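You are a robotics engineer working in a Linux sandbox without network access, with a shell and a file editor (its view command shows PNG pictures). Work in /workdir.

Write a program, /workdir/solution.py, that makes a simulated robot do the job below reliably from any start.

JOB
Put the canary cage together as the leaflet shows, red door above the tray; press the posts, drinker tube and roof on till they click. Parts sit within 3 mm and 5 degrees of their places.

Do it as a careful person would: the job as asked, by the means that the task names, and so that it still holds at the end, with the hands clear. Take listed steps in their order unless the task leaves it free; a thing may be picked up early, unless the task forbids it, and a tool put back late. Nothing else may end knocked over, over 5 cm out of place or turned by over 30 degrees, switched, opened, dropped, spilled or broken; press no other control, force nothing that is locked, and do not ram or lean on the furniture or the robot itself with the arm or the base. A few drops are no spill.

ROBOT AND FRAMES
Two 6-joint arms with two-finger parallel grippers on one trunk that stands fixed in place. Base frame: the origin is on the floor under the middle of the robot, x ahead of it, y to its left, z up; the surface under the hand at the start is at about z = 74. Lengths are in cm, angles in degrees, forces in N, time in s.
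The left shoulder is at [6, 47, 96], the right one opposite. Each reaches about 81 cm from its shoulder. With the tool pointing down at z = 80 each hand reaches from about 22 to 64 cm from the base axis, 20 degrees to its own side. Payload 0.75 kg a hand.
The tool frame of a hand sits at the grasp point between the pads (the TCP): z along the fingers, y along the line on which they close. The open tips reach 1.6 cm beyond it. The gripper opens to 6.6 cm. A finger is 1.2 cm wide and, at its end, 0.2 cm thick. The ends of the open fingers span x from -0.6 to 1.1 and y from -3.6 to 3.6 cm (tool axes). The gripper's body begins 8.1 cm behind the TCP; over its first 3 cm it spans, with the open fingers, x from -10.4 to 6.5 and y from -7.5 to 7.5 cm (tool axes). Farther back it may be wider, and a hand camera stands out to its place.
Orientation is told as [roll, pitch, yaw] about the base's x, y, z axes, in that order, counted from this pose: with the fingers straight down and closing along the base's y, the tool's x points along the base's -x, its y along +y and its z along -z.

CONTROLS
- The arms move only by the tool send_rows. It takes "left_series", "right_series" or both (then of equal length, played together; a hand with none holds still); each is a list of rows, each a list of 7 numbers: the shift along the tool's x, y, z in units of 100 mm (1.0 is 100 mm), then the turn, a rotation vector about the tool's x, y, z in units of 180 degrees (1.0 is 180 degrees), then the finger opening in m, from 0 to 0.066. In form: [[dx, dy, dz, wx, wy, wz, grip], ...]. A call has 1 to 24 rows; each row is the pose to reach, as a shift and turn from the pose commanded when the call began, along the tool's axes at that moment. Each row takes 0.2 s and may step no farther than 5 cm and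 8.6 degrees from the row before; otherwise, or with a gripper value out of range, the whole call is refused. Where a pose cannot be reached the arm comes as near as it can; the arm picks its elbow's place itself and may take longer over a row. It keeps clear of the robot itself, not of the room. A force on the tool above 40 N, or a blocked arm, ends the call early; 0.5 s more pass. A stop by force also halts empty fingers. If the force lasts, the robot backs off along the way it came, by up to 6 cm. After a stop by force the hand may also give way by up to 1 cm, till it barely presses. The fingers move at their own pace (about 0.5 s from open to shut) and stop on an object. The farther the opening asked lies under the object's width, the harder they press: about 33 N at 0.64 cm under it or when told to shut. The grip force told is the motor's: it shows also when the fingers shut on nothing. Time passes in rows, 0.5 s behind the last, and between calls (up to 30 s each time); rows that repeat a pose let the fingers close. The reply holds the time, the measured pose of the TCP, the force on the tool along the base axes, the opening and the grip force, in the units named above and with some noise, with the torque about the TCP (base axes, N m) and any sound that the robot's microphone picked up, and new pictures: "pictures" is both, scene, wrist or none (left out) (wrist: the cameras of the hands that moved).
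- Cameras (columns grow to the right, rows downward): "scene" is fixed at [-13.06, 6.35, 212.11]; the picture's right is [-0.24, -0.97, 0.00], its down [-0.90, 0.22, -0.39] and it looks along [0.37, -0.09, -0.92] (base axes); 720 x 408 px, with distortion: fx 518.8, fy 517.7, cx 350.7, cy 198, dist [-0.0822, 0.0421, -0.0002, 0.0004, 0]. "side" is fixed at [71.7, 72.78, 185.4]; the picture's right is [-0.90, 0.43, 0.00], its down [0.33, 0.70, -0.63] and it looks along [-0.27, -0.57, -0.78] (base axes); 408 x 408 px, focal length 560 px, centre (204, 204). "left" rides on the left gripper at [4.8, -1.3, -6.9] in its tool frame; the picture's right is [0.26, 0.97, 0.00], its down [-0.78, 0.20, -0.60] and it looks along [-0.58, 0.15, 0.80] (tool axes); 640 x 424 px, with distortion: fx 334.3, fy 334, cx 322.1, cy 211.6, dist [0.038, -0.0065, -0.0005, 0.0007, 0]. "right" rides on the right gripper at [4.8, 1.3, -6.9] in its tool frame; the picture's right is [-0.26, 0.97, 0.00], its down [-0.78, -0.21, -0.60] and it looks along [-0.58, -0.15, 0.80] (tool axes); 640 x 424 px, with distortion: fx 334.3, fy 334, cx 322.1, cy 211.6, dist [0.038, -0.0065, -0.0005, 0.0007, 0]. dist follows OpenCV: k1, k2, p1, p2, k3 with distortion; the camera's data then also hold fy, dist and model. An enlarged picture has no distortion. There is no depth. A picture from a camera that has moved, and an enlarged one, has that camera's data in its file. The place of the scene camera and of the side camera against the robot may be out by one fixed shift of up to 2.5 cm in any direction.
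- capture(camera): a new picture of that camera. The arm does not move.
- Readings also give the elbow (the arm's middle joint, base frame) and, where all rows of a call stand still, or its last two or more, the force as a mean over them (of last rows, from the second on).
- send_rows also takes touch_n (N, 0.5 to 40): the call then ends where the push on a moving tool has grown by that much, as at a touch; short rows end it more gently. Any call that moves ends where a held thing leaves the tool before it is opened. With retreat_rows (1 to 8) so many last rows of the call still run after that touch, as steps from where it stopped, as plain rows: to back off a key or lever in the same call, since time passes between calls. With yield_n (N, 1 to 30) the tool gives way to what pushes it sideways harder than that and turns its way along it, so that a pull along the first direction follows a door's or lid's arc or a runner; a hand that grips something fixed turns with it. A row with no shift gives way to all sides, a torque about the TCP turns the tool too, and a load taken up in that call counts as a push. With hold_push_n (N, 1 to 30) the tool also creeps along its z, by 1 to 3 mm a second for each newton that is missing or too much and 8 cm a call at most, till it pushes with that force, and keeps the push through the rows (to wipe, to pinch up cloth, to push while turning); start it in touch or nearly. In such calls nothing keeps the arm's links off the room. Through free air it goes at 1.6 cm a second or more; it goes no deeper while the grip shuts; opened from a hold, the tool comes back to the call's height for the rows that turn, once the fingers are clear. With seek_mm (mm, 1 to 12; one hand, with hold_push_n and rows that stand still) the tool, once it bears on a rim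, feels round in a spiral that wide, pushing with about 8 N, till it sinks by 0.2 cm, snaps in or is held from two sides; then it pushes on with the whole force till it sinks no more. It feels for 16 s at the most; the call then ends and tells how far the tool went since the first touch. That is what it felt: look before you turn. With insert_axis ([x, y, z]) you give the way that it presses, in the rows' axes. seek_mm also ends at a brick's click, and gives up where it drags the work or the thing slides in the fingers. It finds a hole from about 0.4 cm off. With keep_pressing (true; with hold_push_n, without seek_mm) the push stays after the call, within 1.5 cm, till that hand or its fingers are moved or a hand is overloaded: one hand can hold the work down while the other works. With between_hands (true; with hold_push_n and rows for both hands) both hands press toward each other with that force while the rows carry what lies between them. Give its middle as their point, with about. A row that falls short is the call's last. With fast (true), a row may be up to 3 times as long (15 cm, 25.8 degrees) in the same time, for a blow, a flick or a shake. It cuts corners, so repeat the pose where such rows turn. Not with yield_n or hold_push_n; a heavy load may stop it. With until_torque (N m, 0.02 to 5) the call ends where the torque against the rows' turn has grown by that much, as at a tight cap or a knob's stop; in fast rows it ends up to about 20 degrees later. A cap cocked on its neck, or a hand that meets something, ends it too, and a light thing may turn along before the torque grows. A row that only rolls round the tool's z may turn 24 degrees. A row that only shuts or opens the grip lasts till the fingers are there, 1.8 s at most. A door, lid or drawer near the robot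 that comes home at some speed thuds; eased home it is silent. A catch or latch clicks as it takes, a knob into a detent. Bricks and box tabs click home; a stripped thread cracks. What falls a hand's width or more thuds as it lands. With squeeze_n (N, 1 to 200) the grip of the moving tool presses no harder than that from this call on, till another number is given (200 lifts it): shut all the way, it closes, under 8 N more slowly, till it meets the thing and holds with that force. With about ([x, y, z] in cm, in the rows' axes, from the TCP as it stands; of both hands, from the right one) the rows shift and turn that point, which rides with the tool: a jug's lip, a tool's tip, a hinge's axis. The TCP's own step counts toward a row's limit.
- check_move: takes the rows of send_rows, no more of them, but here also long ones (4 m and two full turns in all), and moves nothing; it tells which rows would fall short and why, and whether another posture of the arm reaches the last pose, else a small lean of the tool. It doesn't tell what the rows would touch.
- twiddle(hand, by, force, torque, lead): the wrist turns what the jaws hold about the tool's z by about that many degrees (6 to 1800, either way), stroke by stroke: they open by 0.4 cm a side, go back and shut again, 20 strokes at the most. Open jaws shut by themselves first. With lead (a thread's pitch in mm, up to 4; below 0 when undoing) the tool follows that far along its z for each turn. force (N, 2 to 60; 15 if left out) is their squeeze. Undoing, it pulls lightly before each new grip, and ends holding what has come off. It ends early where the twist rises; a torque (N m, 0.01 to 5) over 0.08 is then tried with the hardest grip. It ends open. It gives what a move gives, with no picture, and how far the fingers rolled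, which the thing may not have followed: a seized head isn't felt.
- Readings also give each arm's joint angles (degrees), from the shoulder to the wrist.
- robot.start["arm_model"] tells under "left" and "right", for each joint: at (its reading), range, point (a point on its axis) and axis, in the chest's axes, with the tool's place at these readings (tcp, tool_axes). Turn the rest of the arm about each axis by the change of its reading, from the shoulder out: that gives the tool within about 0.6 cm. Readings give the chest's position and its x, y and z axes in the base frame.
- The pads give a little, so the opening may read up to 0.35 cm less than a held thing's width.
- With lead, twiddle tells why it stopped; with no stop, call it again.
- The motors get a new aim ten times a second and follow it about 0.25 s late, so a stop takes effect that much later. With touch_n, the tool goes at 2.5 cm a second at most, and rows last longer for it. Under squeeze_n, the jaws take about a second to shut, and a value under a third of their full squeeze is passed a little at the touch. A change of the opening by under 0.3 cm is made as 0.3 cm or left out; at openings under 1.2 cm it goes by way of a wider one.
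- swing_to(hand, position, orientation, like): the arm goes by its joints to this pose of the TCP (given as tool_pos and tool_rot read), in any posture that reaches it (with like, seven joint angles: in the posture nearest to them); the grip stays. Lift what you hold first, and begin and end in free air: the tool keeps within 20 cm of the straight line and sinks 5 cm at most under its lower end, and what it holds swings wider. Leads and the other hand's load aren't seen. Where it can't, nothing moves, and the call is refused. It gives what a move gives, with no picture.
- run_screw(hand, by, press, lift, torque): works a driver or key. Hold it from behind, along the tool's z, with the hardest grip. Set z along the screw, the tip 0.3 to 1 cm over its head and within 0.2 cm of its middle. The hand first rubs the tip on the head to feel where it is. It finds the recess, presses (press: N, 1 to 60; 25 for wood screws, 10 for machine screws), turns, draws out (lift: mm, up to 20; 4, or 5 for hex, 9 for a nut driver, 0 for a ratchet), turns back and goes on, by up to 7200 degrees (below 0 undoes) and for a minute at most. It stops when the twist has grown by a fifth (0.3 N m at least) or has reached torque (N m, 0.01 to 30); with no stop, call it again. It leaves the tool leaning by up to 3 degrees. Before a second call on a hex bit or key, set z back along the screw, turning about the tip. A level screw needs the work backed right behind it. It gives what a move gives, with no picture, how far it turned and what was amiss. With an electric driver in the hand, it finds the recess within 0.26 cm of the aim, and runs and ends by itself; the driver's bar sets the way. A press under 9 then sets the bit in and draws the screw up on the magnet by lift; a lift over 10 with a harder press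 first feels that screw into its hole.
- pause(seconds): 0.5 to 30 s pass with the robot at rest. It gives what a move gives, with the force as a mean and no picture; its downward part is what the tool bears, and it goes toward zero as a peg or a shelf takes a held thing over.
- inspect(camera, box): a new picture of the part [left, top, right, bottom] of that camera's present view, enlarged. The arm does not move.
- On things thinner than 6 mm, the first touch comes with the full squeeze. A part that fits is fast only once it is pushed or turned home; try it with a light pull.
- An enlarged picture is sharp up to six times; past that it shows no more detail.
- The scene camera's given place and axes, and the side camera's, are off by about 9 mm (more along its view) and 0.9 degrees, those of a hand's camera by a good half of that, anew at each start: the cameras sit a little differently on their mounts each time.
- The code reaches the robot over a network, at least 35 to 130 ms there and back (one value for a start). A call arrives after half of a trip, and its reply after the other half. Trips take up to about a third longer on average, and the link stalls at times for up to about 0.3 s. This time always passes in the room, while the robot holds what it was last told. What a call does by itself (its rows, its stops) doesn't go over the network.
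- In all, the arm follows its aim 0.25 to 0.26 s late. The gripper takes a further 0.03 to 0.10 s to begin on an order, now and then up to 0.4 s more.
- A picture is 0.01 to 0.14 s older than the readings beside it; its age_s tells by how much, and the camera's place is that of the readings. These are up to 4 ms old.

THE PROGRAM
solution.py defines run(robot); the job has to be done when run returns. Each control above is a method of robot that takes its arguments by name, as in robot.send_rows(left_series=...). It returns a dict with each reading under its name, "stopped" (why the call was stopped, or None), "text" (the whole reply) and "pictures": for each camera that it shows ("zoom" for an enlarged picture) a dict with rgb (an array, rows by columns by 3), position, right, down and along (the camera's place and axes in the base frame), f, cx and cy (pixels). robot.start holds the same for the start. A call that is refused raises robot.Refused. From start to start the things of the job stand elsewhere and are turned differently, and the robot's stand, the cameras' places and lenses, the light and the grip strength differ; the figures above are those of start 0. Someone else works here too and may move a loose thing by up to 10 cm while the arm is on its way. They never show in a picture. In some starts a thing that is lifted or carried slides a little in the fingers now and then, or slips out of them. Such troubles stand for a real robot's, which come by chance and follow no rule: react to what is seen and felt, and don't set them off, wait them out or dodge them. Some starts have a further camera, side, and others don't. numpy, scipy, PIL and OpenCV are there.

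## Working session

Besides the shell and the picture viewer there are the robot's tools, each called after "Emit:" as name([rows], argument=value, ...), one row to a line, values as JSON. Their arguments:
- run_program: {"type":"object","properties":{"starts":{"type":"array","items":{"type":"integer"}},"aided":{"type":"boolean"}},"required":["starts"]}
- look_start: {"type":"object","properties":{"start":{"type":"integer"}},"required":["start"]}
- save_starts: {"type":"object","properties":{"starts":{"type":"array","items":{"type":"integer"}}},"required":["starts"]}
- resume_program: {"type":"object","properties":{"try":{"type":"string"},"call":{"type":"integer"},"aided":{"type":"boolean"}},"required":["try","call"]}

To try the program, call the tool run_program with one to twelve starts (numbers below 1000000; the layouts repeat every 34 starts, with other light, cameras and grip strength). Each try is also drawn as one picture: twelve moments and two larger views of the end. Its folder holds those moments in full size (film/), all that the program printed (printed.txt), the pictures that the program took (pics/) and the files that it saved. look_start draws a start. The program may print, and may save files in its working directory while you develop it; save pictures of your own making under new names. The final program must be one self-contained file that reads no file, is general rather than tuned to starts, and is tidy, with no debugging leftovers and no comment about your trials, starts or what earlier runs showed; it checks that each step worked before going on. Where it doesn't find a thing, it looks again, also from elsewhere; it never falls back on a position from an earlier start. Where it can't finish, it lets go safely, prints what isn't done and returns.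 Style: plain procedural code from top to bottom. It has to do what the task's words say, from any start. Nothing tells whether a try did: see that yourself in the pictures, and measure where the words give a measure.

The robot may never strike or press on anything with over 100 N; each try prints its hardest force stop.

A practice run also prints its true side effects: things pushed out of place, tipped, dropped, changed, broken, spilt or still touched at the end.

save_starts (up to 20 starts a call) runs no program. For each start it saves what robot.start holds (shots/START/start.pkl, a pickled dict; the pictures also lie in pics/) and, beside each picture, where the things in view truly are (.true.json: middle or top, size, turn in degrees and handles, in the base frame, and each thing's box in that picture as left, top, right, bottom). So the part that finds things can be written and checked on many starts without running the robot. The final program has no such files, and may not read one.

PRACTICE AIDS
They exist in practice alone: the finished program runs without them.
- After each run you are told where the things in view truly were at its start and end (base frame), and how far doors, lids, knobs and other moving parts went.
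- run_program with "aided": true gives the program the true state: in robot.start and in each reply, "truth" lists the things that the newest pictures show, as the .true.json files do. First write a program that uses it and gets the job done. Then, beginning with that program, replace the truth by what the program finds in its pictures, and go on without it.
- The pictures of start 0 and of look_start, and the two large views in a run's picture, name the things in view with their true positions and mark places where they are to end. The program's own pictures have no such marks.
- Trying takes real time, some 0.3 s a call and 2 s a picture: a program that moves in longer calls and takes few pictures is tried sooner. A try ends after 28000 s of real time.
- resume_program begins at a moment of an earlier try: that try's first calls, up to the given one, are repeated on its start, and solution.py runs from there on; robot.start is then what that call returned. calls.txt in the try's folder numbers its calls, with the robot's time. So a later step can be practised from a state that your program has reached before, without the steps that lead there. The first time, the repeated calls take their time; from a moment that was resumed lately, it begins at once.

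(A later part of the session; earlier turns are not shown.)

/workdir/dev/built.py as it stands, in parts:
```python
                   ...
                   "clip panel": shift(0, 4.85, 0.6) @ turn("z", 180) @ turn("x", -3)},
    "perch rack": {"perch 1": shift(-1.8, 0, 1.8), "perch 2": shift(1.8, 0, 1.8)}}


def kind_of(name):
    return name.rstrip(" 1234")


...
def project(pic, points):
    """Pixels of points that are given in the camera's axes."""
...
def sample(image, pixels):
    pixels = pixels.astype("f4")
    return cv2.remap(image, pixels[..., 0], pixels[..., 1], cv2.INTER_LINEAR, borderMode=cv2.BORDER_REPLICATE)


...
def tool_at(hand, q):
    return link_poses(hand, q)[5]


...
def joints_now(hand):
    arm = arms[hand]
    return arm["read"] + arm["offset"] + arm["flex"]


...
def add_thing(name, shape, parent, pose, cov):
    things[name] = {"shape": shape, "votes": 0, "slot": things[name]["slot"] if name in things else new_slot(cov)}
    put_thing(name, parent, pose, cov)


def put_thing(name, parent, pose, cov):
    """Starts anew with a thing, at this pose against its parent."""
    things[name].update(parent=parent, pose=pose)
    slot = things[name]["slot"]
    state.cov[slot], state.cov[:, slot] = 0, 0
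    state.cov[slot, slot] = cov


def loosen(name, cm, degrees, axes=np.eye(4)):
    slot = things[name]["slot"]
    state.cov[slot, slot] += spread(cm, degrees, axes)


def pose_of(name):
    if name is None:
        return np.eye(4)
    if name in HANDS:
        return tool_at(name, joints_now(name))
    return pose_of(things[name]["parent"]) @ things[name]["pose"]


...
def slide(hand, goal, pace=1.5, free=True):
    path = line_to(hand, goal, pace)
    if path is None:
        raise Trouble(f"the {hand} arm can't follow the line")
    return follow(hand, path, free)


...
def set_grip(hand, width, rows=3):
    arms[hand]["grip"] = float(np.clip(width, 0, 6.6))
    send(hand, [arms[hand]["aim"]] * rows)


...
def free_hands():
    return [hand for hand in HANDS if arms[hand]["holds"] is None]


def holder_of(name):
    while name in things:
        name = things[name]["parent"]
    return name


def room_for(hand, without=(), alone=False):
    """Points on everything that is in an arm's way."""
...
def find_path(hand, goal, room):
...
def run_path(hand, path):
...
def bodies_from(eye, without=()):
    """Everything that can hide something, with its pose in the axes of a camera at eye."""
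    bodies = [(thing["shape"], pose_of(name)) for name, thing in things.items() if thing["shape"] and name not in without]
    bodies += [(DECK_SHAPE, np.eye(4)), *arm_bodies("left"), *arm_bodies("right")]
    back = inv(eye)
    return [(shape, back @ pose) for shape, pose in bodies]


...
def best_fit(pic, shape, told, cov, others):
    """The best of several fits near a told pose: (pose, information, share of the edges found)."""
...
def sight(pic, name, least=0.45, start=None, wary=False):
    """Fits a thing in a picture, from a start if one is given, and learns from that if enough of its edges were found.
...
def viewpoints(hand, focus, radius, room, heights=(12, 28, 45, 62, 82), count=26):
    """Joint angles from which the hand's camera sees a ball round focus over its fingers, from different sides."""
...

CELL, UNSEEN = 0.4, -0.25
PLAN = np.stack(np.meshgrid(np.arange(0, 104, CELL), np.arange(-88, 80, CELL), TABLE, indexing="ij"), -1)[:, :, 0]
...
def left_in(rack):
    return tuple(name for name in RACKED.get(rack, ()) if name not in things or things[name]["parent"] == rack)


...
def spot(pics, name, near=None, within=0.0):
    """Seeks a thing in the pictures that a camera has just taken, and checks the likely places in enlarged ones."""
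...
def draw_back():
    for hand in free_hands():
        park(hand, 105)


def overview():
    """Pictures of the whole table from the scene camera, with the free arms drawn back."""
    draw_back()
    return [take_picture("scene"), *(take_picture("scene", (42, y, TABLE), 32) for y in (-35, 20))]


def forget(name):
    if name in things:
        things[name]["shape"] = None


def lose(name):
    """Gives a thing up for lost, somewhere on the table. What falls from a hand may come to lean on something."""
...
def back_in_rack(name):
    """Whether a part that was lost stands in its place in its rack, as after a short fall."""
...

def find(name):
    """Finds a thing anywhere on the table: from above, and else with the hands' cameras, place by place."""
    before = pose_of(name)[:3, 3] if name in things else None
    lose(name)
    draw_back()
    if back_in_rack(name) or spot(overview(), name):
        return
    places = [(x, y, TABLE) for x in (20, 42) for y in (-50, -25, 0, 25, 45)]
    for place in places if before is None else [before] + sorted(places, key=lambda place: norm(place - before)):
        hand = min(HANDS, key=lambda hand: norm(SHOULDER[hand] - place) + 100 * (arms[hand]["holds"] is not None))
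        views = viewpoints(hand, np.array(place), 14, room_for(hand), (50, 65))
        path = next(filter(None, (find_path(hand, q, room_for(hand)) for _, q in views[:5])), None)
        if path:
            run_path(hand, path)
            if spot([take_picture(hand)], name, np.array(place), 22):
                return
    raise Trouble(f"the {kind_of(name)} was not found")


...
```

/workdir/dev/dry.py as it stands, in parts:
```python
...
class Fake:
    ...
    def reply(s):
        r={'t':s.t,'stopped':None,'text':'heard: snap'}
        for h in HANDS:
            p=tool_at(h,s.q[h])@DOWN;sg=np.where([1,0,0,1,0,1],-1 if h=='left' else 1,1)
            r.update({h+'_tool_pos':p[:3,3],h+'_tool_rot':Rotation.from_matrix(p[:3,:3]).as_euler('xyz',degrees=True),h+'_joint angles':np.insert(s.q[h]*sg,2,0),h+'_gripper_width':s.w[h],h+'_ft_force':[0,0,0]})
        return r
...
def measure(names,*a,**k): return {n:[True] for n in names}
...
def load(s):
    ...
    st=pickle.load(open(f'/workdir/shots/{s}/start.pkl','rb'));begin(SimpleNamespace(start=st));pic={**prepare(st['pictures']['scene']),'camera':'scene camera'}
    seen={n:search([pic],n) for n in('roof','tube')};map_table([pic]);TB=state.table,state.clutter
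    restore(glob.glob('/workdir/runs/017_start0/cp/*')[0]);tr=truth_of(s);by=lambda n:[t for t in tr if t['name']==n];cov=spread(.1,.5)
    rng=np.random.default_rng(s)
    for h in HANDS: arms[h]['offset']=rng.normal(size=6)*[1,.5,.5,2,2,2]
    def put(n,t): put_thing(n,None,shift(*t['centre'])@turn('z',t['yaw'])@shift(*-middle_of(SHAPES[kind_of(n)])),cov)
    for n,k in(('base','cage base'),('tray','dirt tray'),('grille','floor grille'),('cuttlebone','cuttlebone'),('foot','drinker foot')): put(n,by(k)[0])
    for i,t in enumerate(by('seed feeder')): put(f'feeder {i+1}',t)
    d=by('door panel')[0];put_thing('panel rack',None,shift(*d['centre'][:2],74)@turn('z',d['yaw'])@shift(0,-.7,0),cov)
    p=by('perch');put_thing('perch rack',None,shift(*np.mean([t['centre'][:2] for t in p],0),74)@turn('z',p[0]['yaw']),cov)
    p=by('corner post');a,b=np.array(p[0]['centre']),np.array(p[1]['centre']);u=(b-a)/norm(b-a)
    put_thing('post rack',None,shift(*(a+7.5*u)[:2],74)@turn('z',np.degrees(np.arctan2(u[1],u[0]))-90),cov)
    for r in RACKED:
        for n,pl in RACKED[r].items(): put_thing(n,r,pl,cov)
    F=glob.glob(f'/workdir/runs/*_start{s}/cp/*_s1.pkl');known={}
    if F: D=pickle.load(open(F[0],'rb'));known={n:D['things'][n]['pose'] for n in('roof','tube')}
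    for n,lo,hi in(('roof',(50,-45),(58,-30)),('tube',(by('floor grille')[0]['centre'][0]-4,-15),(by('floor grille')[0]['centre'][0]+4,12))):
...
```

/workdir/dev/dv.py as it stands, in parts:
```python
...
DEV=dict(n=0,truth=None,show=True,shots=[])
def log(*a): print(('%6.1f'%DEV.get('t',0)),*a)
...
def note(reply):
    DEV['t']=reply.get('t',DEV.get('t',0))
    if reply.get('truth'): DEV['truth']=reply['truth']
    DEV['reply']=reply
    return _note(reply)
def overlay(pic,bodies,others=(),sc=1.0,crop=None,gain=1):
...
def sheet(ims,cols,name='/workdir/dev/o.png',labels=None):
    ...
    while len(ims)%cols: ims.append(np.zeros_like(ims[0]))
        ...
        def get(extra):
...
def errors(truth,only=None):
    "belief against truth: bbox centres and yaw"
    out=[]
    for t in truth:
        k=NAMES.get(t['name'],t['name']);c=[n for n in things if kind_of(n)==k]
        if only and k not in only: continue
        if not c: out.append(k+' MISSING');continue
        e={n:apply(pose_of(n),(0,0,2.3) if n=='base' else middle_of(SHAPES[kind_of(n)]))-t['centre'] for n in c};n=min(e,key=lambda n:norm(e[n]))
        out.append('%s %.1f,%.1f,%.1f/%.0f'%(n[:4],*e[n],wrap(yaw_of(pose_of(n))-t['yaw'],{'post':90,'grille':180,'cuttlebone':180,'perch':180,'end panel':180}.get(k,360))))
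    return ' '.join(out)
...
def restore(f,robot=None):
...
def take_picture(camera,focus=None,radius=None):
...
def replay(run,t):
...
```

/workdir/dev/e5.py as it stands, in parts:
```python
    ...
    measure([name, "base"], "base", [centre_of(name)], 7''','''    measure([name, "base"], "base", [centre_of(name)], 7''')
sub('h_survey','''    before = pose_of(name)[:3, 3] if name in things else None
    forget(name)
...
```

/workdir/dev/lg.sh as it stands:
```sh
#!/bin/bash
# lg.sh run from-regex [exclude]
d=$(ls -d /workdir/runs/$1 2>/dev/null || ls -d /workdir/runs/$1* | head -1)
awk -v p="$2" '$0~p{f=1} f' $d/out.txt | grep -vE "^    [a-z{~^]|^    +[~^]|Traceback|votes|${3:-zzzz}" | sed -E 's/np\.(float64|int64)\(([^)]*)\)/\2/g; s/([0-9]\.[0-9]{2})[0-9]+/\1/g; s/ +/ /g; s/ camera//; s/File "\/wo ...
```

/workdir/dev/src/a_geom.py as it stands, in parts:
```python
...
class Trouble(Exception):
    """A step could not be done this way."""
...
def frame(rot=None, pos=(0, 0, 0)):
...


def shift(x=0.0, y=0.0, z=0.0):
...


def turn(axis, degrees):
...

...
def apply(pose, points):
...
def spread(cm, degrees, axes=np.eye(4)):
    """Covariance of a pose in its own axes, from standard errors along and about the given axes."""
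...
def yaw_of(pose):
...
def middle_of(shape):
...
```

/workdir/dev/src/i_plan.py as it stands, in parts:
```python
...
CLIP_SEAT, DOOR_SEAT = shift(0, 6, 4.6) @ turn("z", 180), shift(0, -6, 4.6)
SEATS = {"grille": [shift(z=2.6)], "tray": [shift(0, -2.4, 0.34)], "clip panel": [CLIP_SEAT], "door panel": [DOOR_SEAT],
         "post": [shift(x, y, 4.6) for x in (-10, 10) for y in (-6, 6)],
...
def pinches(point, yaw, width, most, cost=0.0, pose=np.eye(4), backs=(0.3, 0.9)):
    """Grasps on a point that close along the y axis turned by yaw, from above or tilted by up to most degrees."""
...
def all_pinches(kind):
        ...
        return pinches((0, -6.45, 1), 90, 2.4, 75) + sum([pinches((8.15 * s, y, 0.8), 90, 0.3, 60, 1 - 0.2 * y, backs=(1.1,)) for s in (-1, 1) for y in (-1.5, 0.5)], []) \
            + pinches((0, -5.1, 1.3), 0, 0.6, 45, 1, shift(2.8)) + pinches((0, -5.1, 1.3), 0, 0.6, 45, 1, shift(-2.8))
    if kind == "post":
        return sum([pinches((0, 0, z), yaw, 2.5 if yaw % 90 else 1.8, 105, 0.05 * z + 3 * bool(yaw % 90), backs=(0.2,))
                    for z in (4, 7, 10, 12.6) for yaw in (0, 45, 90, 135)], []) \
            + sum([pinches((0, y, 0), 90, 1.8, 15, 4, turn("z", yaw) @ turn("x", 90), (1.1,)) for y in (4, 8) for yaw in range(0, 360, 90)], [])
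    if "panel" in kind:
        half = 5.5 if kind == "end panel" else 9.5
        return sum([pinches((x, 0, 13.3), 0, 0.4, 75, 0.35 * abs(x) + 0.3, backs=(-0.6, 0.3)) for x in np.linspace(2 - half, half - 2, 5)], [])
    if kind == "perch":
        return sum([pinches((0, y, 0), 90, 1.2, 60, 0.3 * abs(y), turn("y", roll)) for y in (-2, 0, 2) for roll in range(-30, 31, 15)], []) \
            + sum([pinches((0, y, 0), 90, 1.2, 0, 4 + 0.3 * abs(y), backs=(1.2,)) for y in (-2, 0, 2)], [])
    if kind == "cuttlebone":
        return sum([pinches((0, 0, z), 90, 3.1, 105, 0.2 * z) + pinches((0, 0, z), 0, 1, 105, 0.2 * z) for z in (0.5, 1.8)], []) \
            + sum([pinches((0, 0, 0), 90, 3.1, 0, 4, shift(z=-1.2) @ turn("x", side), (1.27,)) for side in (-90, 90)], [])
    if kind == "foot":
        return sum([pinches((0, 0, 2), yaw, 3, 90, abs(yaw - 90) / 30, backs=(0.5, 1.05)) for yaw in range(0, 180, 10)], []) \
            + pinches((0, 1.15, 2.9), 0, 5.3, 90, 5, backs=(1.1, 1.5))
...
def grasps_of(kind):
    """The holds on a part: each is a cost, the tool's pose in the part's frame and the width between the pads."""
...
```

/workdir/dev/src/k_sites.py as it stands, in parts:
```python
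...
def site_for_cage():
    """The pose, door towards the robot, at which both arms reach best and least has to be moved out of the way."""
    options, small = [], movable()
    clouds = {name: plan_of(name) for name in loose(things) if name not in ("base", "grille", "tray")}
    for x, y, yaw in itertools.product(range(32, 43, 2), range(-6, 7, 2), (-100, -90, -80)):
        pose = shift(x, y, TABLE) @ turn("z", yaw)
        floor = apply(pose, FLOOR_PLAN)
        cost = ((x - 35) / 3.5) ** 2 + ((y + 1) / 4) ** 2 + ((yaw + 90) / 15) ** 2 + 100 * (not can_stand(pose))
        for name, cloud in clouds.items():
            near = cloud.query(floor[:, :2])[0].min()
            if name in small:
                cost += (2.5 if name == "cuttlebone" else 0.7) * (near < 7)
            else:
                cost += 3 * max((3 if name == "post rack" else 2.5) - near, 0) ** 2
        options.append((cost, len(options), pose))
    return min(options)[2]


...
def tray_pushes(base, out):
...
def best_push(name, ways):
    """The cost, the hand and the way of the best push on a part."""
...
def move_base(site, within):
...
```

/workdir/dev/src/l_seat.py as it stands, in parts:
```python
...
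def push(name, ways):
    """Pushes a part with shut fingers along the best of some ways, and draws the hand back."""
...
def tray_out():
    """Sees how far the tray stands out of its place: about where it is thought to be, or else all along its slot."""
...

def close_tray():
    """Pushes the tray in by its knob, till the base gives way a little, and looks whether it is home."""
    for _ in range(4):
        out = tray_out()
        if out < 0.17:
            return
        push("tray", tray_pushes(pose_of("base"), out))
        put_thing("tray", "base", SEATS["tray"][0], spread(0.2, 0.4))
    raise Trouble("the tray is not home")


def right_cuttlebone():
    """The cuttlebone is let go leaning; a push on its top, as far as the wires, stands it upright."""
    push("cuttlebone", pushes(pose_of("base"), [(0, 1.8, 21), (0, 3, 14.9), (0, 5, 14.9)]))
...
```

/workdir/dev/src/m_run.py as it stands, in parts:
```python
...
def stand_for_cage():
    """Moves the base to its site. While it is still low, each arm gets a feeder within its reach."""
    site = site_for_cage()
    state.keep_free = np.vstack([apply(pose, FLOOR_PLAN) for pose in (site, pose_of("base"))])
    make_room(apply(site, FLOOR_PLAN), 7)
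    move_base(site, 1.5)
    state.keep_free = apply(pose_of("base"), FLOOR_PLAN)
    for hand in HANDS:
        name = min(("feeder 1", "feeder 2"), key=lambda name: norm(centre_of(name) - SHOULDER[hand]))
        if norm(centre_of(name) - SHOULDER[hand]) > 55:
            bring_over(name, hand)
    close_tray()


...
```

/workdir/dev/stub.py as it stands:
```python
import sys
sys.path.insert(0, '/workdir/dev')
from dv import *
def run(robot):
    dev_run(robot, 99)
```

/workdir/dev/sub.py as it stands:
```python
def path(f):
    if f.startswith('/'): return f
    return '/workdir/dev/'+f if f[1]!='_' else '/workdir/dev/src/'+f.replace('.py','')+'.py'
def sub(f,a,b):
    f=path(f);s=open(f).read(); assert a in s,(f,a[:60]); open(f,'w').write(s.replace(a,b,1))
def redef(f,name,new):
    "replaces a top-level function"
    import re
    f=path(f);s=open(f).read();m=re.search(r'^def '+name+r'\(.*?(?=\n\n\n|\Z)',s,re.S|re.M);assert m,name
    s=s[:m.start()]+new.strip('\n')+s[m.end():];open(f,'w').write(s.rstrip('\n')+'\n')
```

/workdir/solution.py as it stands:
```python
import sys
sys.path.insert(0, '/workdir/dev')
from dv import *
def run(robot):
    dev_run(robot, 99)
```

```bash
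cd /workdir/dev; cat > e.py <<'E'
from sub import *
sub('h_survey','''def find(name):''','''def new_tints(pic, name, focus):
    """What a picture adds to the search for a part near focus.

    For each of its colours and some blurs (cm), a map shows thin lines of that colour that no known thing accounts for."""
    back, maps = inv(pose_of(pic["camera"])), {}
    scale = pic["f"][0] / apply(back, focus)[2]
    for colour in np.unique(SHAPES[kind_of(name)]["colour"]):
        points = np.vstack([apply(back @ pose_of(other), thing["shape"]["point"][thing["shape"]["colour"] == colour])
                            for other, thing in things.items() if thing["shape"] and other != name])
        cols, rows = np.clip(project(pic, points), 0, pic["size"] - 1).astype(int).T
        known = np.zeros(pic["tints"].shape[1:], "u1")
        known[rows, cols] = 1
        tint = pic["tints"][colour] * (1 - 0.6 * cv2.dilate(known, np.ones((int(0.6 * scale) + 2,) * 2)))
        for blur in BLURS:
            lines = np.subtract(*(cv2.GaussianBlur(tint, (0, 0), wide * scale) for wide in (blur, 1.5 + 2 * blur)))
            maps[colour, blur] = np.pad(lines[1:-1, 1:-1], 1)
    return {**pic, "back": back, "maps": maps}


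def tumbled(name, views, focus, yaw):
    """The poses that best suit some views, among all in which a panel may lie or lean near focus after a fall."""
    shape, draw = SHAPES[kind_of(name)], state.random.uniform(-1, 1, (6, 90000))
    corners, points = shape["corners"] - middle_of(shape), shape["point"] - middle_of(shape)
    marks = {colour: state.random.permutation(points[shape["colour"] == colour])[:50 if colour == WHITE else 10]
             for colour in np.unique(shape["colour"])}
    turns = Rotation.from_euler("yxz", np.c_[10 * draw[0], 100 * draw[1], yaw + 40 * draw[2]], degrees=True).as_matrix()
    spots = np.c_[focus[:2] + 14 * draw[3:5].T, TABLE + 1.25 + 1.25 * draw[5] - (turns[:, 2] @ corners.T).min(1)]
    for blur in np.repeat(BLURS, 2):
        score = np.zeros(len(spots))
        for view, colour, first in itertools.product(views, marks, range(0, len(spots), 10000)):
            some = slice(first, first + 10000)
            placed = marks[colour] @ turns[some].transpose(0, 2, 1) + spots[some, None]
            pixels = project(view, placed @ view["back"][:3, :3].T + view["back"][:3, 3])
            score[some] += sample(view["maps"][colour, blur], pixels).sum(1)
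        order = np.argsort(-score)
        cells = np.c_[spots, 8 * turns[:, :, 2], 8 * turns[:, :, 0]][order] // 4
        best = order[np.sort(np.unique(cells, axis=0, return_index=True)[1])[:int(150 * blur)]]
        poses = [frame(turns[k], spots[k]) @ shift(*-middle_of(shape)) for k in best]
        steps = blur * state.random.normal(size=(len(best) * 100, 6))
        steps[::100] = 0
        turns = Rotation.from_rotvec(0.09 * steps[:, :3]).as_matrix() @ np.repeat(turns[best], 100, 0)
        spots = np.repeat(spots[best], 100, 0) + 0.7 * steps[:, 3:]
    return [pose for k, pose in enumerate(poses) if all(gap(pose, other)[0] + gap(pose, other)[1] / 5 > 3 for other in poses[:k])][:5]


def spot_panel(name, before):
    """Seeks a fallen panel near where it was last, from above and from two sides. It may lean on those in the rack."""
    shape = SHAPES[kind_of(name)]
    focus, views = np.r_[apply(before, middle_of(shape))[:2], TABLE + 5], []
    hand = min(free_hands(), key=lambda hand: norm(SHOULDER[hand] - focus))
    for camera in ("scene", hand, hand):
        if camera == hand:
            places = [q for _, q in viewpoints(hand, focus, 14, room_for(hand), (30, 45, 62))]
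            places.sort(key=lambda q: -min(norm(apply(view["back"], tool_at(hand, q)[:3, 3])) for view in views[-1:]))
            run_path(hand, next(filter(None, (find_path(hand, q, room_for(hand)) for q in places)), [joints_now(hand)]))
        pic = take_picture(camera, focus, 22)
        for other in left_in("panel rack"):
            sight(pic, other)
        views.append(new_tints(pic, name, focus))
    finds = []
    for pose in tumbled(name, views, focus, yaw_of(before)):
        cov = spread(0.4, 2.5, shift(*middle_of(shape)))
        others = [(thing["shape"], pose_of(other)) for other, thing in things.items() if thing["shape"]]
        fits = [best_fit(view, shape, view["back"] @ pose, cov, [(body, view["back"] @ place) for body, place in others]) for view in views]
        finds.append((sum(fit[2] * fit[3] for fit in fits) / (sum(fit[3] for fit in fits) + 200), len(finds), pose))
    log("spot panel", [round(float(f[0]), 2) for f in finds], max(finds)[2])
    if max(finds)[0] < 0.38:
        return False
    add_thing(name, shape, None, max(finds)[2], cov)
    measure([name], None, apply(pose_of(name), shape["corners"]), 14, 0.01, [hand], most=3)
    return True


def find(name):''')
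sub('h_survey','''CELL, UNSEEN = 0.4, -0.25''','''CELL, UNSEEN, BLURS = 0.4, -0.25, (1.3, 0.8, 0.5, 0.3)''')
E
python e.py; cat > t2.py <<'E'
import dry
from dv import *
views=[];pics=[]
for t in (703.5,708.5,727.3):
    pic=replay('039_start199',t);forget('clip panel')
    focus=np.array([50,26,79.]);t0=time.time();views.append(new_tints(pic,'clip panel',focus));print(pic['camera'],time.time()-t0)
t0=time.time();P=tumbled('clip panel',views,focus,74);print(time.time()-t0)
shape=SHAPES['clip panel'];cov=spread(0.4, 2.5, shift(*middle_of(shape)))
others = [(thing["shape"], pose_of(other)) for other, thing in things.items() if thing["shape"]]
for pose in P:
    fits = [best_fit(view, shape, view["back"] @ pose, cov, [(body, view["back"] @ place) for body, place in others]) for view in views]
    print(apply(pose,(0,0,6.95)),yaw_of(pose),np.degrees(np.arccos(pose[2,2])),[(round(f[2],2),int(f[3])) for f in fits])
sheet([overlay(v,[(shape,v['back']@P[0])]) for v in views]+[np.dstack([np.clip(v['maps'][WHITE,.5]*500+100,0,255).astype('u1')]*3) for v in views],3)
im=cv2.imread('o.png');cv2.imwrite('o.png',cv2.resize(im,None,fx=.7,fy=.7,interpolation=cv2.INTER_AREA))
E
python t2.py
```

```text
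scene camera 0.9397051334381104
left camera 0.860480546951294
left camera 1.4103209972381592
3.3766894340515137
[47.89 24.76 83.02] 74.40547289969403 31.807426574418283 [(np.float64(0.67), 2836), (np.float64(0.27), 2067), (np.float64(0.73), 232)]
[48.68 24.69 82.04] 68.34342130552402 35.02731081685923 [(np.float64(0.63), 2592), (np.float64(0.25), 2013), (np.float64(0.86), 62)]
[48.97 25.43 80.57] 74.19713456265255 26.853466655688774 [(np.float64(0.62), 2071), (np.float64(0.15), 1251), (np.float64(0.67), 265)]
[55.47 32.64 79.34] 89.87682882109664 49.13372093143965 [(np.float64(0.03), 3029), (np.float64(0.22), 1479), (0.0, 0)]
[56.57 32.32 78.12] 74.0428477769913 45.3764967963795 [(np.float64(0.03), 2974), (np.float64(0.09), 1070), (0.0, 0)]
```

View /workdir/dev/o.png

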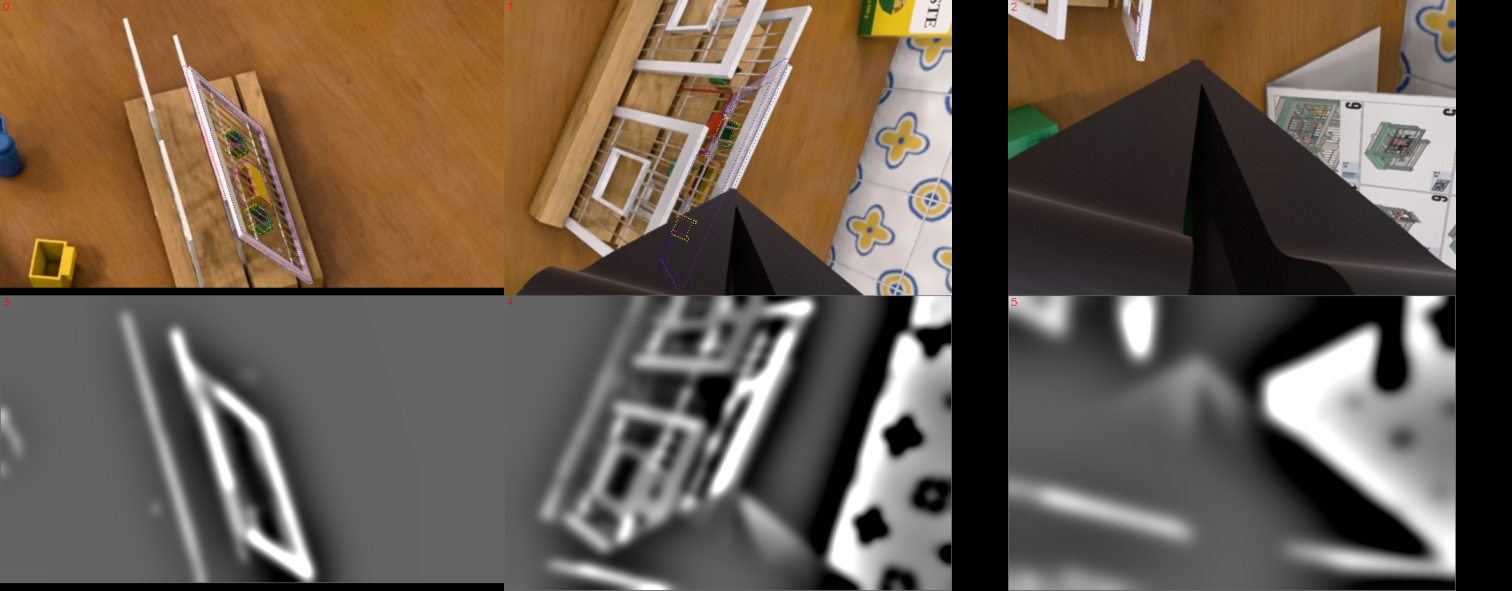

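```bash
cd /workdir/dev; cat > e.py <<'E'
from sub import *
sub('h_survey','''    before = pose_of(name)[:3, 3] if name in things else None
    lose(name)
    draw_back()
    if back_in_rack(name) or spot(overview(), name):
        return
''','''    before = pose_of(name)[:3, 3] if name in things else None
    lose(name)
    draw_back()
    if back_in_rack(name) or name in PANELS and spot_panel(name) or spot(overview(), name):
        return
''')
redef('h_survey','spot_panel','''
def spot_panel(name):
    """Seeks a fallen panel near where it was last, from above and from two sides. It may lean on those in the rack."""
    shape, before = SHAPES[kind_of(name)], pose_of(name)
    focus, views = np.r_[apply(before, middle_of(shape))[:2], TABLE + 5], []
    hand = min(HANDS, key=lambda hand: norm(SHOULDER[hand] - focus) + 100 * (arms[hand]["holds"] is not None))
    for other in left_in("panel rack"):
        loosen(other, 0, (4, 0, 0))
    for camera in ("scene", hand, hand):
        if camera == hand:
            places = [q for _, q in viewpoints(hand, focus, 13, room_for(hand), (35, 50, 65))]
            places.sort(key=lambda q: -min(norm(apply(view["back"], tool_at(hand, q)[:3, 3])) for view in views))
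            run_path(hand, next(filter(None, (find_path(hand, q, room_for(hand)) for q in places)), [joints_now(hand)]))
        pic = take_picture(camera, focus, 22)
        for other in left_in("panel rack"):
            sight(pic, other)
        views.append(new_tints(pic, name, focus))
    cov, finds = spread(0.4, 2.5, shift(*middle_of(shape))), []
    for pose in tumbled(name, views, focus, yaw_of(before)):
        fits = np.array([best_fit(view, shape, view["back"] @ pose, cov, view["others"])[2:] for view in views])
        finds.append((fits[:, 0] @ fits[:, 1] / (fits[:, 1].sum() + 200), len(finds), pose))
    log("spot panel", [round(float(f[0]), 2) for f in finds], apply(max(finds)[2], middle_of(shape)), max(finds)[2][2, :3])
    if max(finds)[0] < 0.36:
        return False
    add_thing(name, shape, None, max(finds)[2], cov)
    measure([name], None, apply(pose_of(name), shape["corners"]), 14, 0.01, [hand], most=3)
    return True
''')
sub('h_survey','''    return {**pic, "back": back, "maps": maps}''','''    return {**pic, "back": back, "maps": maps, "others": bodies_from(inv(back), [name])}''')
sub('b_shapes','''def kind_of(name):''','''PANELS = tuple(RACKED["panel rack"])


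def kind_of(name):''')
s=open(path('b_shapes')).read().replace('shift(1.8, 0, 1.8)}}\n\n\nPANELS','shift(1.8, 0, 1.8)}}\nPANELS');open(path('b_shapes'),'w').write(s)
sub('i_plan','''        return sum([pinches((x, 0, 13.3), 0, 0.4, 75, 0.35 * abs(x) + 0.3, backs=(-0.6, 0.3)) for x in np.linspace(2 - half, half - 2, 5)], [])
''','''        top = [pinches((x, 0, 13.3), 0, 0.4, 75, 0.35 * abs(x) + 0.3, backs=(-0.6, 0.3)) for x in np.linspace(2 - half, half - 2, 5)]
        sides = [pinches((-z * s, 0, half - 0.4), 0, 0.4, 60, 8, turn("y", 90 * s), (0.3,)) for s in (-1, 1) for z in (4, 8, 11.5)]
        knobs = {"clip panel": [(0, 5.7, 4)], "door panel": [(-4.5, 6.9, 1.9), (4.5, 6.9, 1.9)]}.get(kind, [])
        return sum(top + sides + [pinches((x, -z, 1), 90, width, 45, 8, turn("x", -90), (1.05,)) for x, z, width in knobs], [])
''')
# the tray
redef('l_seat','close_tray','''
def close_tray():
    """Pushes the tray in by its knob, till the base gives way a little, and looks whether it is home."""
    for _ in range(4):
        out = tray_out()
        ways = tray_pushes(pose_of("base"), out)
        if out < 0.14 or out < 0.27 and best_push("tray", ways)[1] is None:
            return
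        push("tray", ways)
        put_thing("tray", "base", SEATS["tray"][0], spread(0.2, 0.4))
    if tray_out() > 0.27:
        raise Trouble("the tray is not home")
''')
E
python e.py; cat > t2.py <<'E'
import dry
from dv import *
for k in ('clip panel','door panel','end panel'): print(k,len(grasps_of(k)),sum(g[0]>7.9 for g in grasps_of(k)))
restore('../runs/039_start191/fail.pkl'); state.robot=dry.Fake(); note(state.robot.reply())
for x in (32,32.5,33,33.5,34,35):
  for y in (-6,-3,0,4):
    P=shift(x,y,74)@turn('z',-90);things['base']['pose']=P
    print(x,y,[round(best_push('tray',tray_pushes(P@turn('z',a),0.2))[0],1) for a in (0,)],end='; ')
  print()
E
python t2.py; grep -h "STEP 4" -A12 ../runs/039_start191/out.txt | grep -v sight | head -8 | cut -c1-200
```

```text
clip panel 266 112
door panel 280 126
end panel 298 98
32 -6 [inf]; 32 -3 [inf]; 32 0 [inf]; 32 4 [inf]; 
32.5 -6 [np.float64(1.3)]; 32.5 -3 [np.float64(1.3)]; 32.5 0 [np.float64(1.3)]; 32.5 4 [np.float64(1.3)]; 
33 -6 [np.float64(1.2)]; 33 -3 [np.float64(1.2)]; 33 0 [np.float64(1.2)]; 33 4 [np.float64(1.2)]; 
33.5 -6 [np.float64(0.6)]; 33.5 -3 [np.float64(0.6)]; 33.5 0 [np.float64(0.6)]; 33.5 4 [np.float64(0.6)]; 
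34 -6 [np.float64(0.3)]; 34 -3 [np.float64(0.3)]; 34 0 [np.float64(0.3)]; 34 4 [np.float64(0.3)]; 
35 -6 [np.float64(0.3)]; 35 -3 [np.float64(0.3)]; 35 0 [np.float64(0.3)]; 35 4 [np.float64(0.3)]; 
 252.1 STEP 4 cage site
 252.1    votes feeder 1 379
 252.1    votes tube 644
 252.1 plan base {'cost': np.float64(0.41), 'hand': 'left', 'hold': 0.4, 'route': np.int64(0)}
 266.2 measure base doubt 0.137 {'base': []}
```

```bash
cd /workdir/dev; cat > e.py <<'E'
from sub import *
redef('l_seat','close_tray','''
def close_tray():
    """Pushes the tray in by its knob, till the base gives way a little, and looks whether it is home."""
    for tolerance in (0.14, 0.16, 0.2, 0.24, 0.28):
        out = tray_out()
        ways = tray_pushes(pose_of("base"), out)
        if out < tolerance or out < 0.28 and best_push("tray", ways)[1] is None:
            return
        push("tray", ways)
        put_thing("tray", "base", SEATS["tray"][0], spread(0.2, 0.4))
    raise Trouble("the tray is not home")
''')
sub('k_sites','itertools.product(range(32, 43, 2), range(-6, 7, 2)','itertools.product((33, 34, 36, 38, 40, 42), range(-6, 7, 2)')
sub('m_run','    move_base(site, 1.5)\n','    move_base(site, np.clip(pose_of("base")[0, 3] - 32.5, 0.3, 1.5))\n')
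E
python e.py; sed 's/99/11/' stub.py > ../solution.py
```

```text
(no output)
```

Emit:
resume_program(try="039_start199", call=375, aided=true)

```text
start 199: the program ran to its end; ended at 826 s after 85 calls; force stops 0; side effects: none; picture: runs/040_start199/film.png
truly, at the start (base frame, cm): cage base middle [33.3, 3.0, 76.3], turned 177.0 degrees; dirt tray middle [26.8, 32.0, 75.0], turned -90.0 degrees; floor grille middle [23.9, -26.1, 75.1], turned -86.0 degrees; door panel middle [47.3, 28.9, 81.5], turned -106.0 degrees; clip panel middle [50.2, 28.1, 81.5], turned 74.0 degrees; end panel middle [43.7, 37.4, 81.5], turned -106.0 degrees; end panel middle [39.8, 23.6, 81.5], turned -106.0 degrees; perch middle [32.7, -23.5, 75.8], turned 0.0 degrees; perch middle [36.3, -23.5, 75.8], turned 0.0 degrees; cuttlebone middle [48.6, -6.5, 77.5], turned 2.0 degrees; seed feeder middle [26.1, -40.4, 76.0], turned -159.0 degrees; seed feeder middle [29.7, -50.3, 76.0], turned -45.0 degrees; drinker foot middle [24.6, 17.0, 76.1], turned -41.0 degrees; corner post middle [57.2, 1.3, 83.0], turned -98.0 degrees; corner post middle [56.5, -3.6, 83.0], turned -98.0 degrees; corner post middle [55.8, -8.6, 83.0], turned -98.0 degrees
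truly, at the end (base frame, cm): cage base middle [33.6, -2.3, 76.3], turned -90.0 degrees; dirt tray middle [31.2, -2.2, 75.4], turned -90.0 degrees; floor grille middle [33.6, -2.3, 77.7], turned -90.0 degrees; door panel middle [28.1, -2.4, 85.5], turned -90.0 degrees; clip panel middle [38.9, -2.4, 85.5], turned 90.0 degrees; end panel middle [43.6, 37.4, 81.5], turned -106.0 degrees; end panel middle [39.7, 23.6, 81.5], turned -106.0 degrees; perch middle [32.7, -23.6, 75.8], turned 0.0 degrees; perch middle [36.3, -23.6, 75.8], turned 0.0 degrees; cuttlebone middle [34.5, -33.6, 78.1], turned 93.0 degrees; seed feeder middle [27.6, 29.9, 76.0], turned -128.0 degrees; seed feeder middle [29.7, -50.3, 76.0], turned -45.0 degrees; drinker foot middle [29.9, 45.9, 76.1], turned -20.0 degrees; corner post middle [27.6, 7.7, 85.3], turned -91.0 degrees; corner post middle [27.6, -12.3, 85.3], turned -1.0 degrees; corner post middle [39.6, 7.7, 85.3], turned -90.0 degrees
done 11 cpu 34 rss ['405284']
```

```bash
cd /workdir/dev; ./lg.sh 040_start199 "resumed" "settle\|sight scene" | head -70 | cut -c1-170
```

```text
 0.0 resumed /workdir/runs/039_start199/cp/00681.2_heldclippanel.pkl 0.10
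 681.2 STEP 9 clip panel
 681.2 sight scene roof: share 0.81 d2 0.0 [-0. 0. 0.02 -0.01 -0. -0. ]
 681.2 sight scene feeder 1: share 0.75 d2 0.1 [-0.02 0.01 0.13 0.01 0. 0.01]
 681.2 sight scene base: share 0.66 d2 0.1 [ 0.03 -0.01 0.07 -0.01 0. -0.01]
 681.2 sight scene feeder 2: share 0.75 d2 0.3 [-0.15 -0.08 -0.28 -0.06 0.06 0.01]
 681.2 sight scene foot: share 0.75 d2 0.1 [-0.01 0.08 -0.1 0.02 -0.02 -0.05]
 681.2 plan clip panel {'cost': 0.0, 'hand': 'left', 'hold': 0.0, 'route': 0}
 681.2 == checkpoint held clip panel cpu 2
 690.1 left stopped: ['chest axes: [[1.0, 0.0, 0.0], [0.0, 1.0, 0.0], [0.0, 0.0, 1.0]]', 'stopped in row 5 (left hand): the held thing left the tool; the commanded pose i
 691.7 == checkpoint trouble cpu 2
clip panel: the clip panel has slipped out of the fingers; trying again
 697.0 sight scene roof: share 0.82 d2 0.0 [ 0. 0. 0.02 -0.02 -0. -0. ]
 697.0 sight scene feeder 1: share 0.71 d2 0.1 [-0.03 0.01 0.14 0.01 -0.01 -0.01]
 697.0 sight scene tube: share 0.95 d2 0.1 [ 0.02 0.15 0.01 0.01 -0.07 0. ]
 697.0 sight scene base: share 0.68 d2 0.1 [ 0.01 0. 0.02 0. 0.01 -0.03]
 697.0 sight scene feeder 2: share 0.75 d2 0.5 [-0.19 -0.1 -0.34 -0.06 0.07 0.02]
 697.0 sight scene foot: share 0.73 d2 0.2 [-0.03 0.17 -0.22 -0. -0.02 -0.02]
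 703.9 wider clip panel: share 0.23 -> 0.23 d2 10
 703.9 sight scene clip panel: share 0.23 d2 10.0 [-3.1 -0.02 -0.01 -4.94 -0.16 -0.41]
 707.9 wider clip panel: share 0.15 -> 0.05 d2 13
 707.9 sight left clip panel: share 0.15 d2 12.9 [-3.91 0.05 -0.11 -5.22 0.3 0.07]
 710.6 wider clip panel: share 0.10 -> 0.32 d2 14
 710.6 sight left clip panel: share 0.10 d2 14.2 [-3.3 0.44 -0.34 -6.18 0.26 0.33]
 710.6 measure clip panel doubt 1.26 {'clip panel': [False, False, False]}
 710.6 sight scene end panel 1: share 0.81 d2 0.1 [ 0.1 -0.02 0.02 -0.01 0.01 0.02]
 710.6 sight scene end panel 2: share 0.57 d2 0.0 [ 0.04 -0. 0.01 0.07 0. -0.01]
 710.6 wider door panel: share 0.42 -> 0.42 d2 3
 710.6 sight scene door panel: share 0.42 d2 2.6 [ 0.07 -0. 0. 6.75 0.01 -0.03]
 716.4 sight left end panel 1: share 0.61 d2 1.3 [ 0.14 -0.03 0.02 -0.22 -0.03 -0.32]
 716.4 sight left end panel 2: share 0.53 d2 5.6 [-0.02 0.21 0.02 0.34 -0.06 0.4 ]
 716.4 wider door panel: share 0.45 -> 0.46 d2 6
 716.4 sight left door panel: share 0.45 d2 5.8 [-0.05 0.1 0.05 7.35 0.11 -0.18]
 724.1 wider end panel 1: share 0.39 -> 0.43 d2 0
 724.1 sight left end panel 1: share 0.39 d2 0.3 [-0.01 0.07 0.03 0.06 0.05 -0.2 ]
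 724.1 sight left end panel 2: share 0.71 d2 0.2 [-0.02 -0. 0.01 0.07 0.07 -0.12]
 724.1 wider door panel: share 0.48 -> 0.49 d2 4
 724.1 sight left door panel: share 0.48 d2 3.7 [ 0.06 0.07 0.02 7.12 0.02 -0.11]
 724.1 spot panel [0.58, 0.29, 0.42, 0.54, 0.21] [47.62 25.25 82.12] [ 0.03 -0.5 0.87]
 724.1 sight left clip panel: share 0.66 d2 0.8 [-0.32 -0.17 0.12 0.07 1.64 0.3 ]
 724.1 sight scene clip panel: share 0.64 d2 1.9 [-0.26 -0. 0.1 -0.1 0.27 -0.03]
 733.9 sight left clip panel: share 0.63 d2 1.0 [ 0.09 0.13 0.01 0.23 -0.19 -0.13]
 733.9 measure clip panel doubt 0.15 {'clip panel': [True, True, True]}
 733.9 plan clip panel {'cost': 14.08, 'hand': 'left', 'hold': 2.7, 'stop': array([ 42.2, 7.4, 103.1]), 'new hold': 8.6}
 741.5 sight left clip panel: share 0.78 d2 0.9 [ 0.06 -0.02 0.02 -0.11 -0.12 -0.23]
 742.9 measure clip panel doubt 0.12 {'clip panel': []}
 742.9 sight left clip panel: share 0.78 d2 0.1 [-0.02 0.01 0.02 -0. 0.06 0.06]
 742.9 settle left 0.16
 744.5 settle left 0.14
 745.7 grip left clip panel width 0.29 of 0.40 off [-0.02 -0.11 0.09 0.09 -0.06 0.12]
 746.9 sight left clip panel: share 0.64 d2 0.7 [ 0.14 0.03 0.04 -0.19 -0.31 0.39]
 746.9 plan clip panel {'cost': 11.35, 'hand': 'left', 'hold': 0.0, 'stop': array([ 42.2, 7.4, 103.1]), 'new hold': 8.6}
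 759.5 wider clip panel: share 0.47 -> 0.47 d2 0
 759.5 sight right clip panel: share 0.47 d2 0.2 [ 0.15 -0.07 0.01 -0.09 -0.21 0.08]
 761.3 measure clip panel doubt 0.14 {'clip panel': []}
 761.3 wider clip panel: share 0.44 -> 0.44 d2 0
 761.3 sight right clip panel: share 0.44 d2 0.3 [ 0.04 -0.02 -0.03 0.03 0.02 0.04]
 761.3 settle right 0.22
 763.2 settle right 0.16
 764.1 settle right 0.15
 765.5 grip right clip panel width 3.91 of 4.00 off [ 0.01 -0.05 0.1 -0.05 -0.31 -0.13]
 768.1 wider clip panel: share 0.30 -> 0.31 d2 2
 768.1 sight right clip panel: share 0.30 d2 2.2 [ 0.01 -0.07 0.04 -0.44 -0.59 -0.85]
 768.1 plan clip panel {'cost': 0.0, 'hand': 'right', 'hold': 0.0, 'route': 0}
 768.1 == checkpoint held clip panel cpu 20
 771.6 wider clip panel: share 0.32 -> 0.30 d2 3
 771.6 sight right clip panel: share 0.32 d2 2.9 [ 0.02 -0.55 0.18 -3.75 -0.1 0.03]
 771.6 sight scene base: share 0.66 d2 0.2 [-0.03 0.02 -0.09 0.01 0. 0.03]
 771.6 sight scene clip panel: share 0.74 d2 0.4 [0.11 0.18 0.06 0.67 0.02 0.15]
 774.8 sight left base: share 0.85 d2 0.4 [ 0.02 0.02 -0.05 0.07 0.02 0.03]
```

```bash
cd /workdir/dev; python - <<'E'
from sub import *
sub('h_survey','''            sight(pic, other)
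''','''            sight(pic, other, 0.35)
''')
E
cat >> dv.py <<'E'
_checkpoint3=checkpoint
def checkpoint(tag):
    "'kind@x,y,z' moves the held part by that much and drops it"
    _checkpoint3(tag)
    for d in [d for d in DEV['drops'] if '@' in d and tag.startswith('held '+d.split('@')[0])][:1]:
        DEV['drops'].remove(d);name=tag[5:];hand=holder_of(name);x,y,z=map(float,d.split('@')[1].split(','));log('FORCED DROP',d)
        slide(hand,shift(z=z)@pose_of(hand),0.5);slide(hand,shift(x,y)@pose_of(hand),0.5);set_grip(hand,arms[hand]['span']+2,2);set_grip(hand,0,3)
E
./lg.sh 040_start199 "STEP 10" "settle\|sight scene" | head -14 | cut -c1-170; echo '{"199":["clip panel@1.3,-2,0.3"]}' > drops.json; sed 's/99/10/' stub.py > ../solution.py
```

```text
 785.5 STEP 10 door panel
 785.5 sight scene roof: share 0.81 d2 0.1 [-0. -0.01 -0.01 -0.01 -0. 0. ]
 785.5 sight scene feeder 1: share 0.74 d2 0.1 [-0.02 0.01 0.1 0. 0.02 -0.02]
 785.5 sight scene tube: share 0.96 d2 0.1 [ 0.02 0.19 0.02 0.01 -0.03 0. ]
 785.5 sight scene base: share 0.62 d2 0.5 [-0.04 0.02 -0.1 0.02 0. -0.21]
 785.5 sight scene feeder 2: share 0.76 d2 0.3 [-0.16 -0.09 -0.29 -0.04 0.06 0.02]
 785.5 rack (0.12, 0, 0)
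 785.5 plan door panel {'cost': 0.12, 'hand': 'left', 'hold': 0.1, 'route': 0}
 792.0 sight left door panel: share 0.54 d2 0.5 [-0.06 0.17 0.08 0.2 0.01 0.01]
 793.5 measure door panel doubt 0.14 {'door panel': []}
 793.5 sight left door panel: share 0.52 d2 0.6 [ 0. -0.07 0.01 -0.12 -0.04 -0.03]
 793.5 settle left 0.07
 795.1 settle left 0.07
 796.3 grip left door panel width 0.29 of 0.40 off [ 0.04 -0.04 0.04 0.1 -0.18 -0.07]
```

Emit:
resume_program(try="039_start199", call=375, aided=true)

```text
start 199: the program ran to its end; ended at 717 s after 23 calls; force stops 0; side effects: none; picture: runs/041_start199/film.png
truly, at the start (base frame, cm): cage base middle [33.3, 3.0, 76.3], turned 177.0 degrees; dirt tray middle [26.8, 32.0, 75.0], turned -90.0 degrees; floor grille middle [23.9, -26.1, 75.1], turned -86.0 degrees; door panel middle [47.3, 28.9, 81.5], turned -106.0 degrees; clip panel middle [50.2, 28.1, 81.5], turned 74.0 degrees; end panel middle [43.7, 37.4, 81.5], turned -106.0 degrees; end panel middle [39.8, 23.6, 81.5], turned -106.0 degrees; perch middle [32.7, -23.5, 75.8], turned 0.0 degrees; perch middle [36.3, -23.5, 75.8], turned 0.0 degrees; cuttlebone middle [48.6, -6.5, 77.5], turned 2.0 degrees; seed feeder middle [26.1, -40.4, 76.0], turned -159.0 degrees; seed feeder middle [29.7, -50.3, 76.0], turned -45.0 degrees; drinker foot middle [24.6, 17.0, 76.1], turned -41.0 degrees; corner post middle [57.2, 1.3, 83.0], turned -98.0 degrees; corner post middle [56.5, -3.6, 83.0], turned -98.0 degrees; corner post middle [55.8, -8.6, 83.0], turned -98.0 degrees
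truly, at the end (base frame, cm): cage base middle [33.6, -2.3, 76.3], turned -90.0 degrees; dirt tray middle [31.2, -2.2, 75.4], turned -90.0 degrees; floor grille middle [33.6, -2.3, 77.7], turned -90.0 degrees; door panel middle [47.3, 28.9, 81.5], turned -106.0 degrees; clip panel middle [38.8, -2.4, 85.5], turned 90.0 degrees; end panel middle [43.7, 37.4, 81.5], turned -106.0 degrees; end panel middle [39.7, 23.6, 81.5], turned -106.0 degrees; perch middle [32.7, -23.6, 75.8], turned 0.0 degrees; perch middle [36.3, -23.6, 75.8], turned 0.0 degrees; cuttlebone middle [34.5, -33.6, 78.1], turned 93.0 degrees; seed feeder middle [27.6, 29.9, 76.0], turned -128.0 degrees; seed feeder middle [29.7, -50.3, 76.0], turned -45.0 degrees; drinker foot middle [29.9, 45.9, 76.1], turned -20.0 degrees; corner post middle [27.6, 7.7, 85.3], turned -91.0 degrees; corner post middle [27.6, -12.3, 85.3], turned 0.0 degrees; corner post middle [39.6, 7.7, 85.3], turned -89.0 degrees
done 10 cpu 11 rss ['180312']
```

```bash
cd /workdir/dev; ./lg.sh 041_start199 "checkpoint held" "settle\|sight scene" | head -30 | cut -c1-170
```

```text
 681.2 == checkpoint held clip panel cpu 2
 681.2 FORCED DROP clip panel@1.3,-2,0.3
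 696.2 sight left base: share 0.81 d2 0.3 [-0.05 -0.03 -0.1 -0.03 0.04 -0.08]
 696.2 sight left clip panel: share 0.59 d2 3.0 [-0.19 0.03 -0.6 0.33 0.56 -0. ]
 696.2 sight scene base: share 0.74 d2 0.1 [ 0. 0. -0.03 0.01 0.01 -0. ]
 696.2 sight scene clip panel: share 0.70 d2 8.5 [ 0.28 0.09 0.21 0.23 -1.02 0.1 ]
 696.2 measure clip panel doubt 0.07 {'clip panel': [True], 'base': [True]}
 699.4 lead [ 0. 0. 15.6] miss [-0.05 -0.04 -0.06] force [ 7.2 -8.7 1.6] width 0.29 ERR [ 0.19 -0. 0.6 ] tilt 1
 699.4 settle left 0.07
 702.0 lead [ 0. 0. 12.8] miss [-0.15 0.01 -0.07] force [ 5.6 -6.8 0.5] width 0.29 ERR [0.09 0.02 0.58] tilt 1
 705.2 lead [ 0. 0. -0.2] miss [-0.28 -0.23 0.75] force [0.4 0.5 5.9] width 0.29 ERR [0.13 0.12 0.5 ] tilt 0
 706.2 lead [0. 0. 1.55] miss [-0.01 0.03 -0.1 ] force [ 1. -1.5 -4.1] width 0.29 ERR [0.05 0.02 0.61] tilt 0
 706.2 sight scene base: share 0.73 d2 0.8 [-0.01 0. -0.01 0. 0.01 0.08]
 706.2 sight scene clip panel: share 0.59 d2 0.5 [ 0.04 0.08 -0.34 0.08 0.01 -0.06]
 706.2 sight left base: share 0.85 d2 1.4 [-0.07 -0.09 -0.12 -0.21 0.15 0.1 ]
 706.2 sight left clip panel: share 0.54 d2 1.6 [ 0.07 -0.06 -0.14 -0.22 -0.13 0.06]
 706.2 measure clip panel doubt 0.06 {'clip panel': [True, True], 'base': [True, True]}
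 710.7 lead [ 0. 0. -0.5] miss [-0.22 -0.2 0.64] force [-0.8 1. 5.4] width 0.29 ERR [-0.01 0.09 0.19] tilt 0
 713.3 sight scene base: share 0.71 d2 0.0 [-0.01 0.01 -0.01 0.01 -0. 0.07]
 713.3 sight scene clip panel: share 0.65 d2 0.2 [-0.05 -0.03 -0.09 -0.06 -0.09 -0.11]
 713.3 sight left base: share 0.83 d2 6.3 [ 0.25 -0.06 0.07 -0.2 -0.24 0.14]
 713.3 sight left clip panel: share 0.57 d2 1.6 [ 0.01 -0.01 0.11 -0.25 -0.28 0.09]
 713.3 measure clip panel doubt 0.13 {'clip panel': [True, True], 'base': [True, True]}
 713.3 seated? clip panel [True, True] off 0.15 [-0.04 -0.02 0.03 -0.22 -0.34 -0. ] ERR [-0.08 0.04 0.08] tilt 0
 713.3 == checkpoint s10 cpu 11
 713.3 errors base 0.5,0.1,-0.0/1 tray 0.5,0.1,-0.0/1 gril 0.4,0.2,0.0/1 door 0.1,0.3,0.0/1 clip 0.5,0.2,0.1/1 end 0.2,0.3,0.1/1 end 0.3,0.2,0.1/1 perc 0.6,0.1,0.0/0 perc
```

```bash
cd /workdir/dev; python - <<'E'
from sub import *
sub('/workdir/dev/dv.py',"slide(hand,shift(x,y)@pose_of(hand),0.5);set_grip(hand,arms[hand]['span']+2,2);set_grip(hand,0,3)","slide(hand,shift(x,y)@pose_of(hand),0.5);set_grip(hand,arms[hand]['span']+2,2);slide(hand,shift(z=4)@pose_of(hand),2);set_grip(hand,0,3)")
E
echo '{"199":["clip panel@3.5,-2,0.5"]}' > drops.json
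```

```text
(no output)
```

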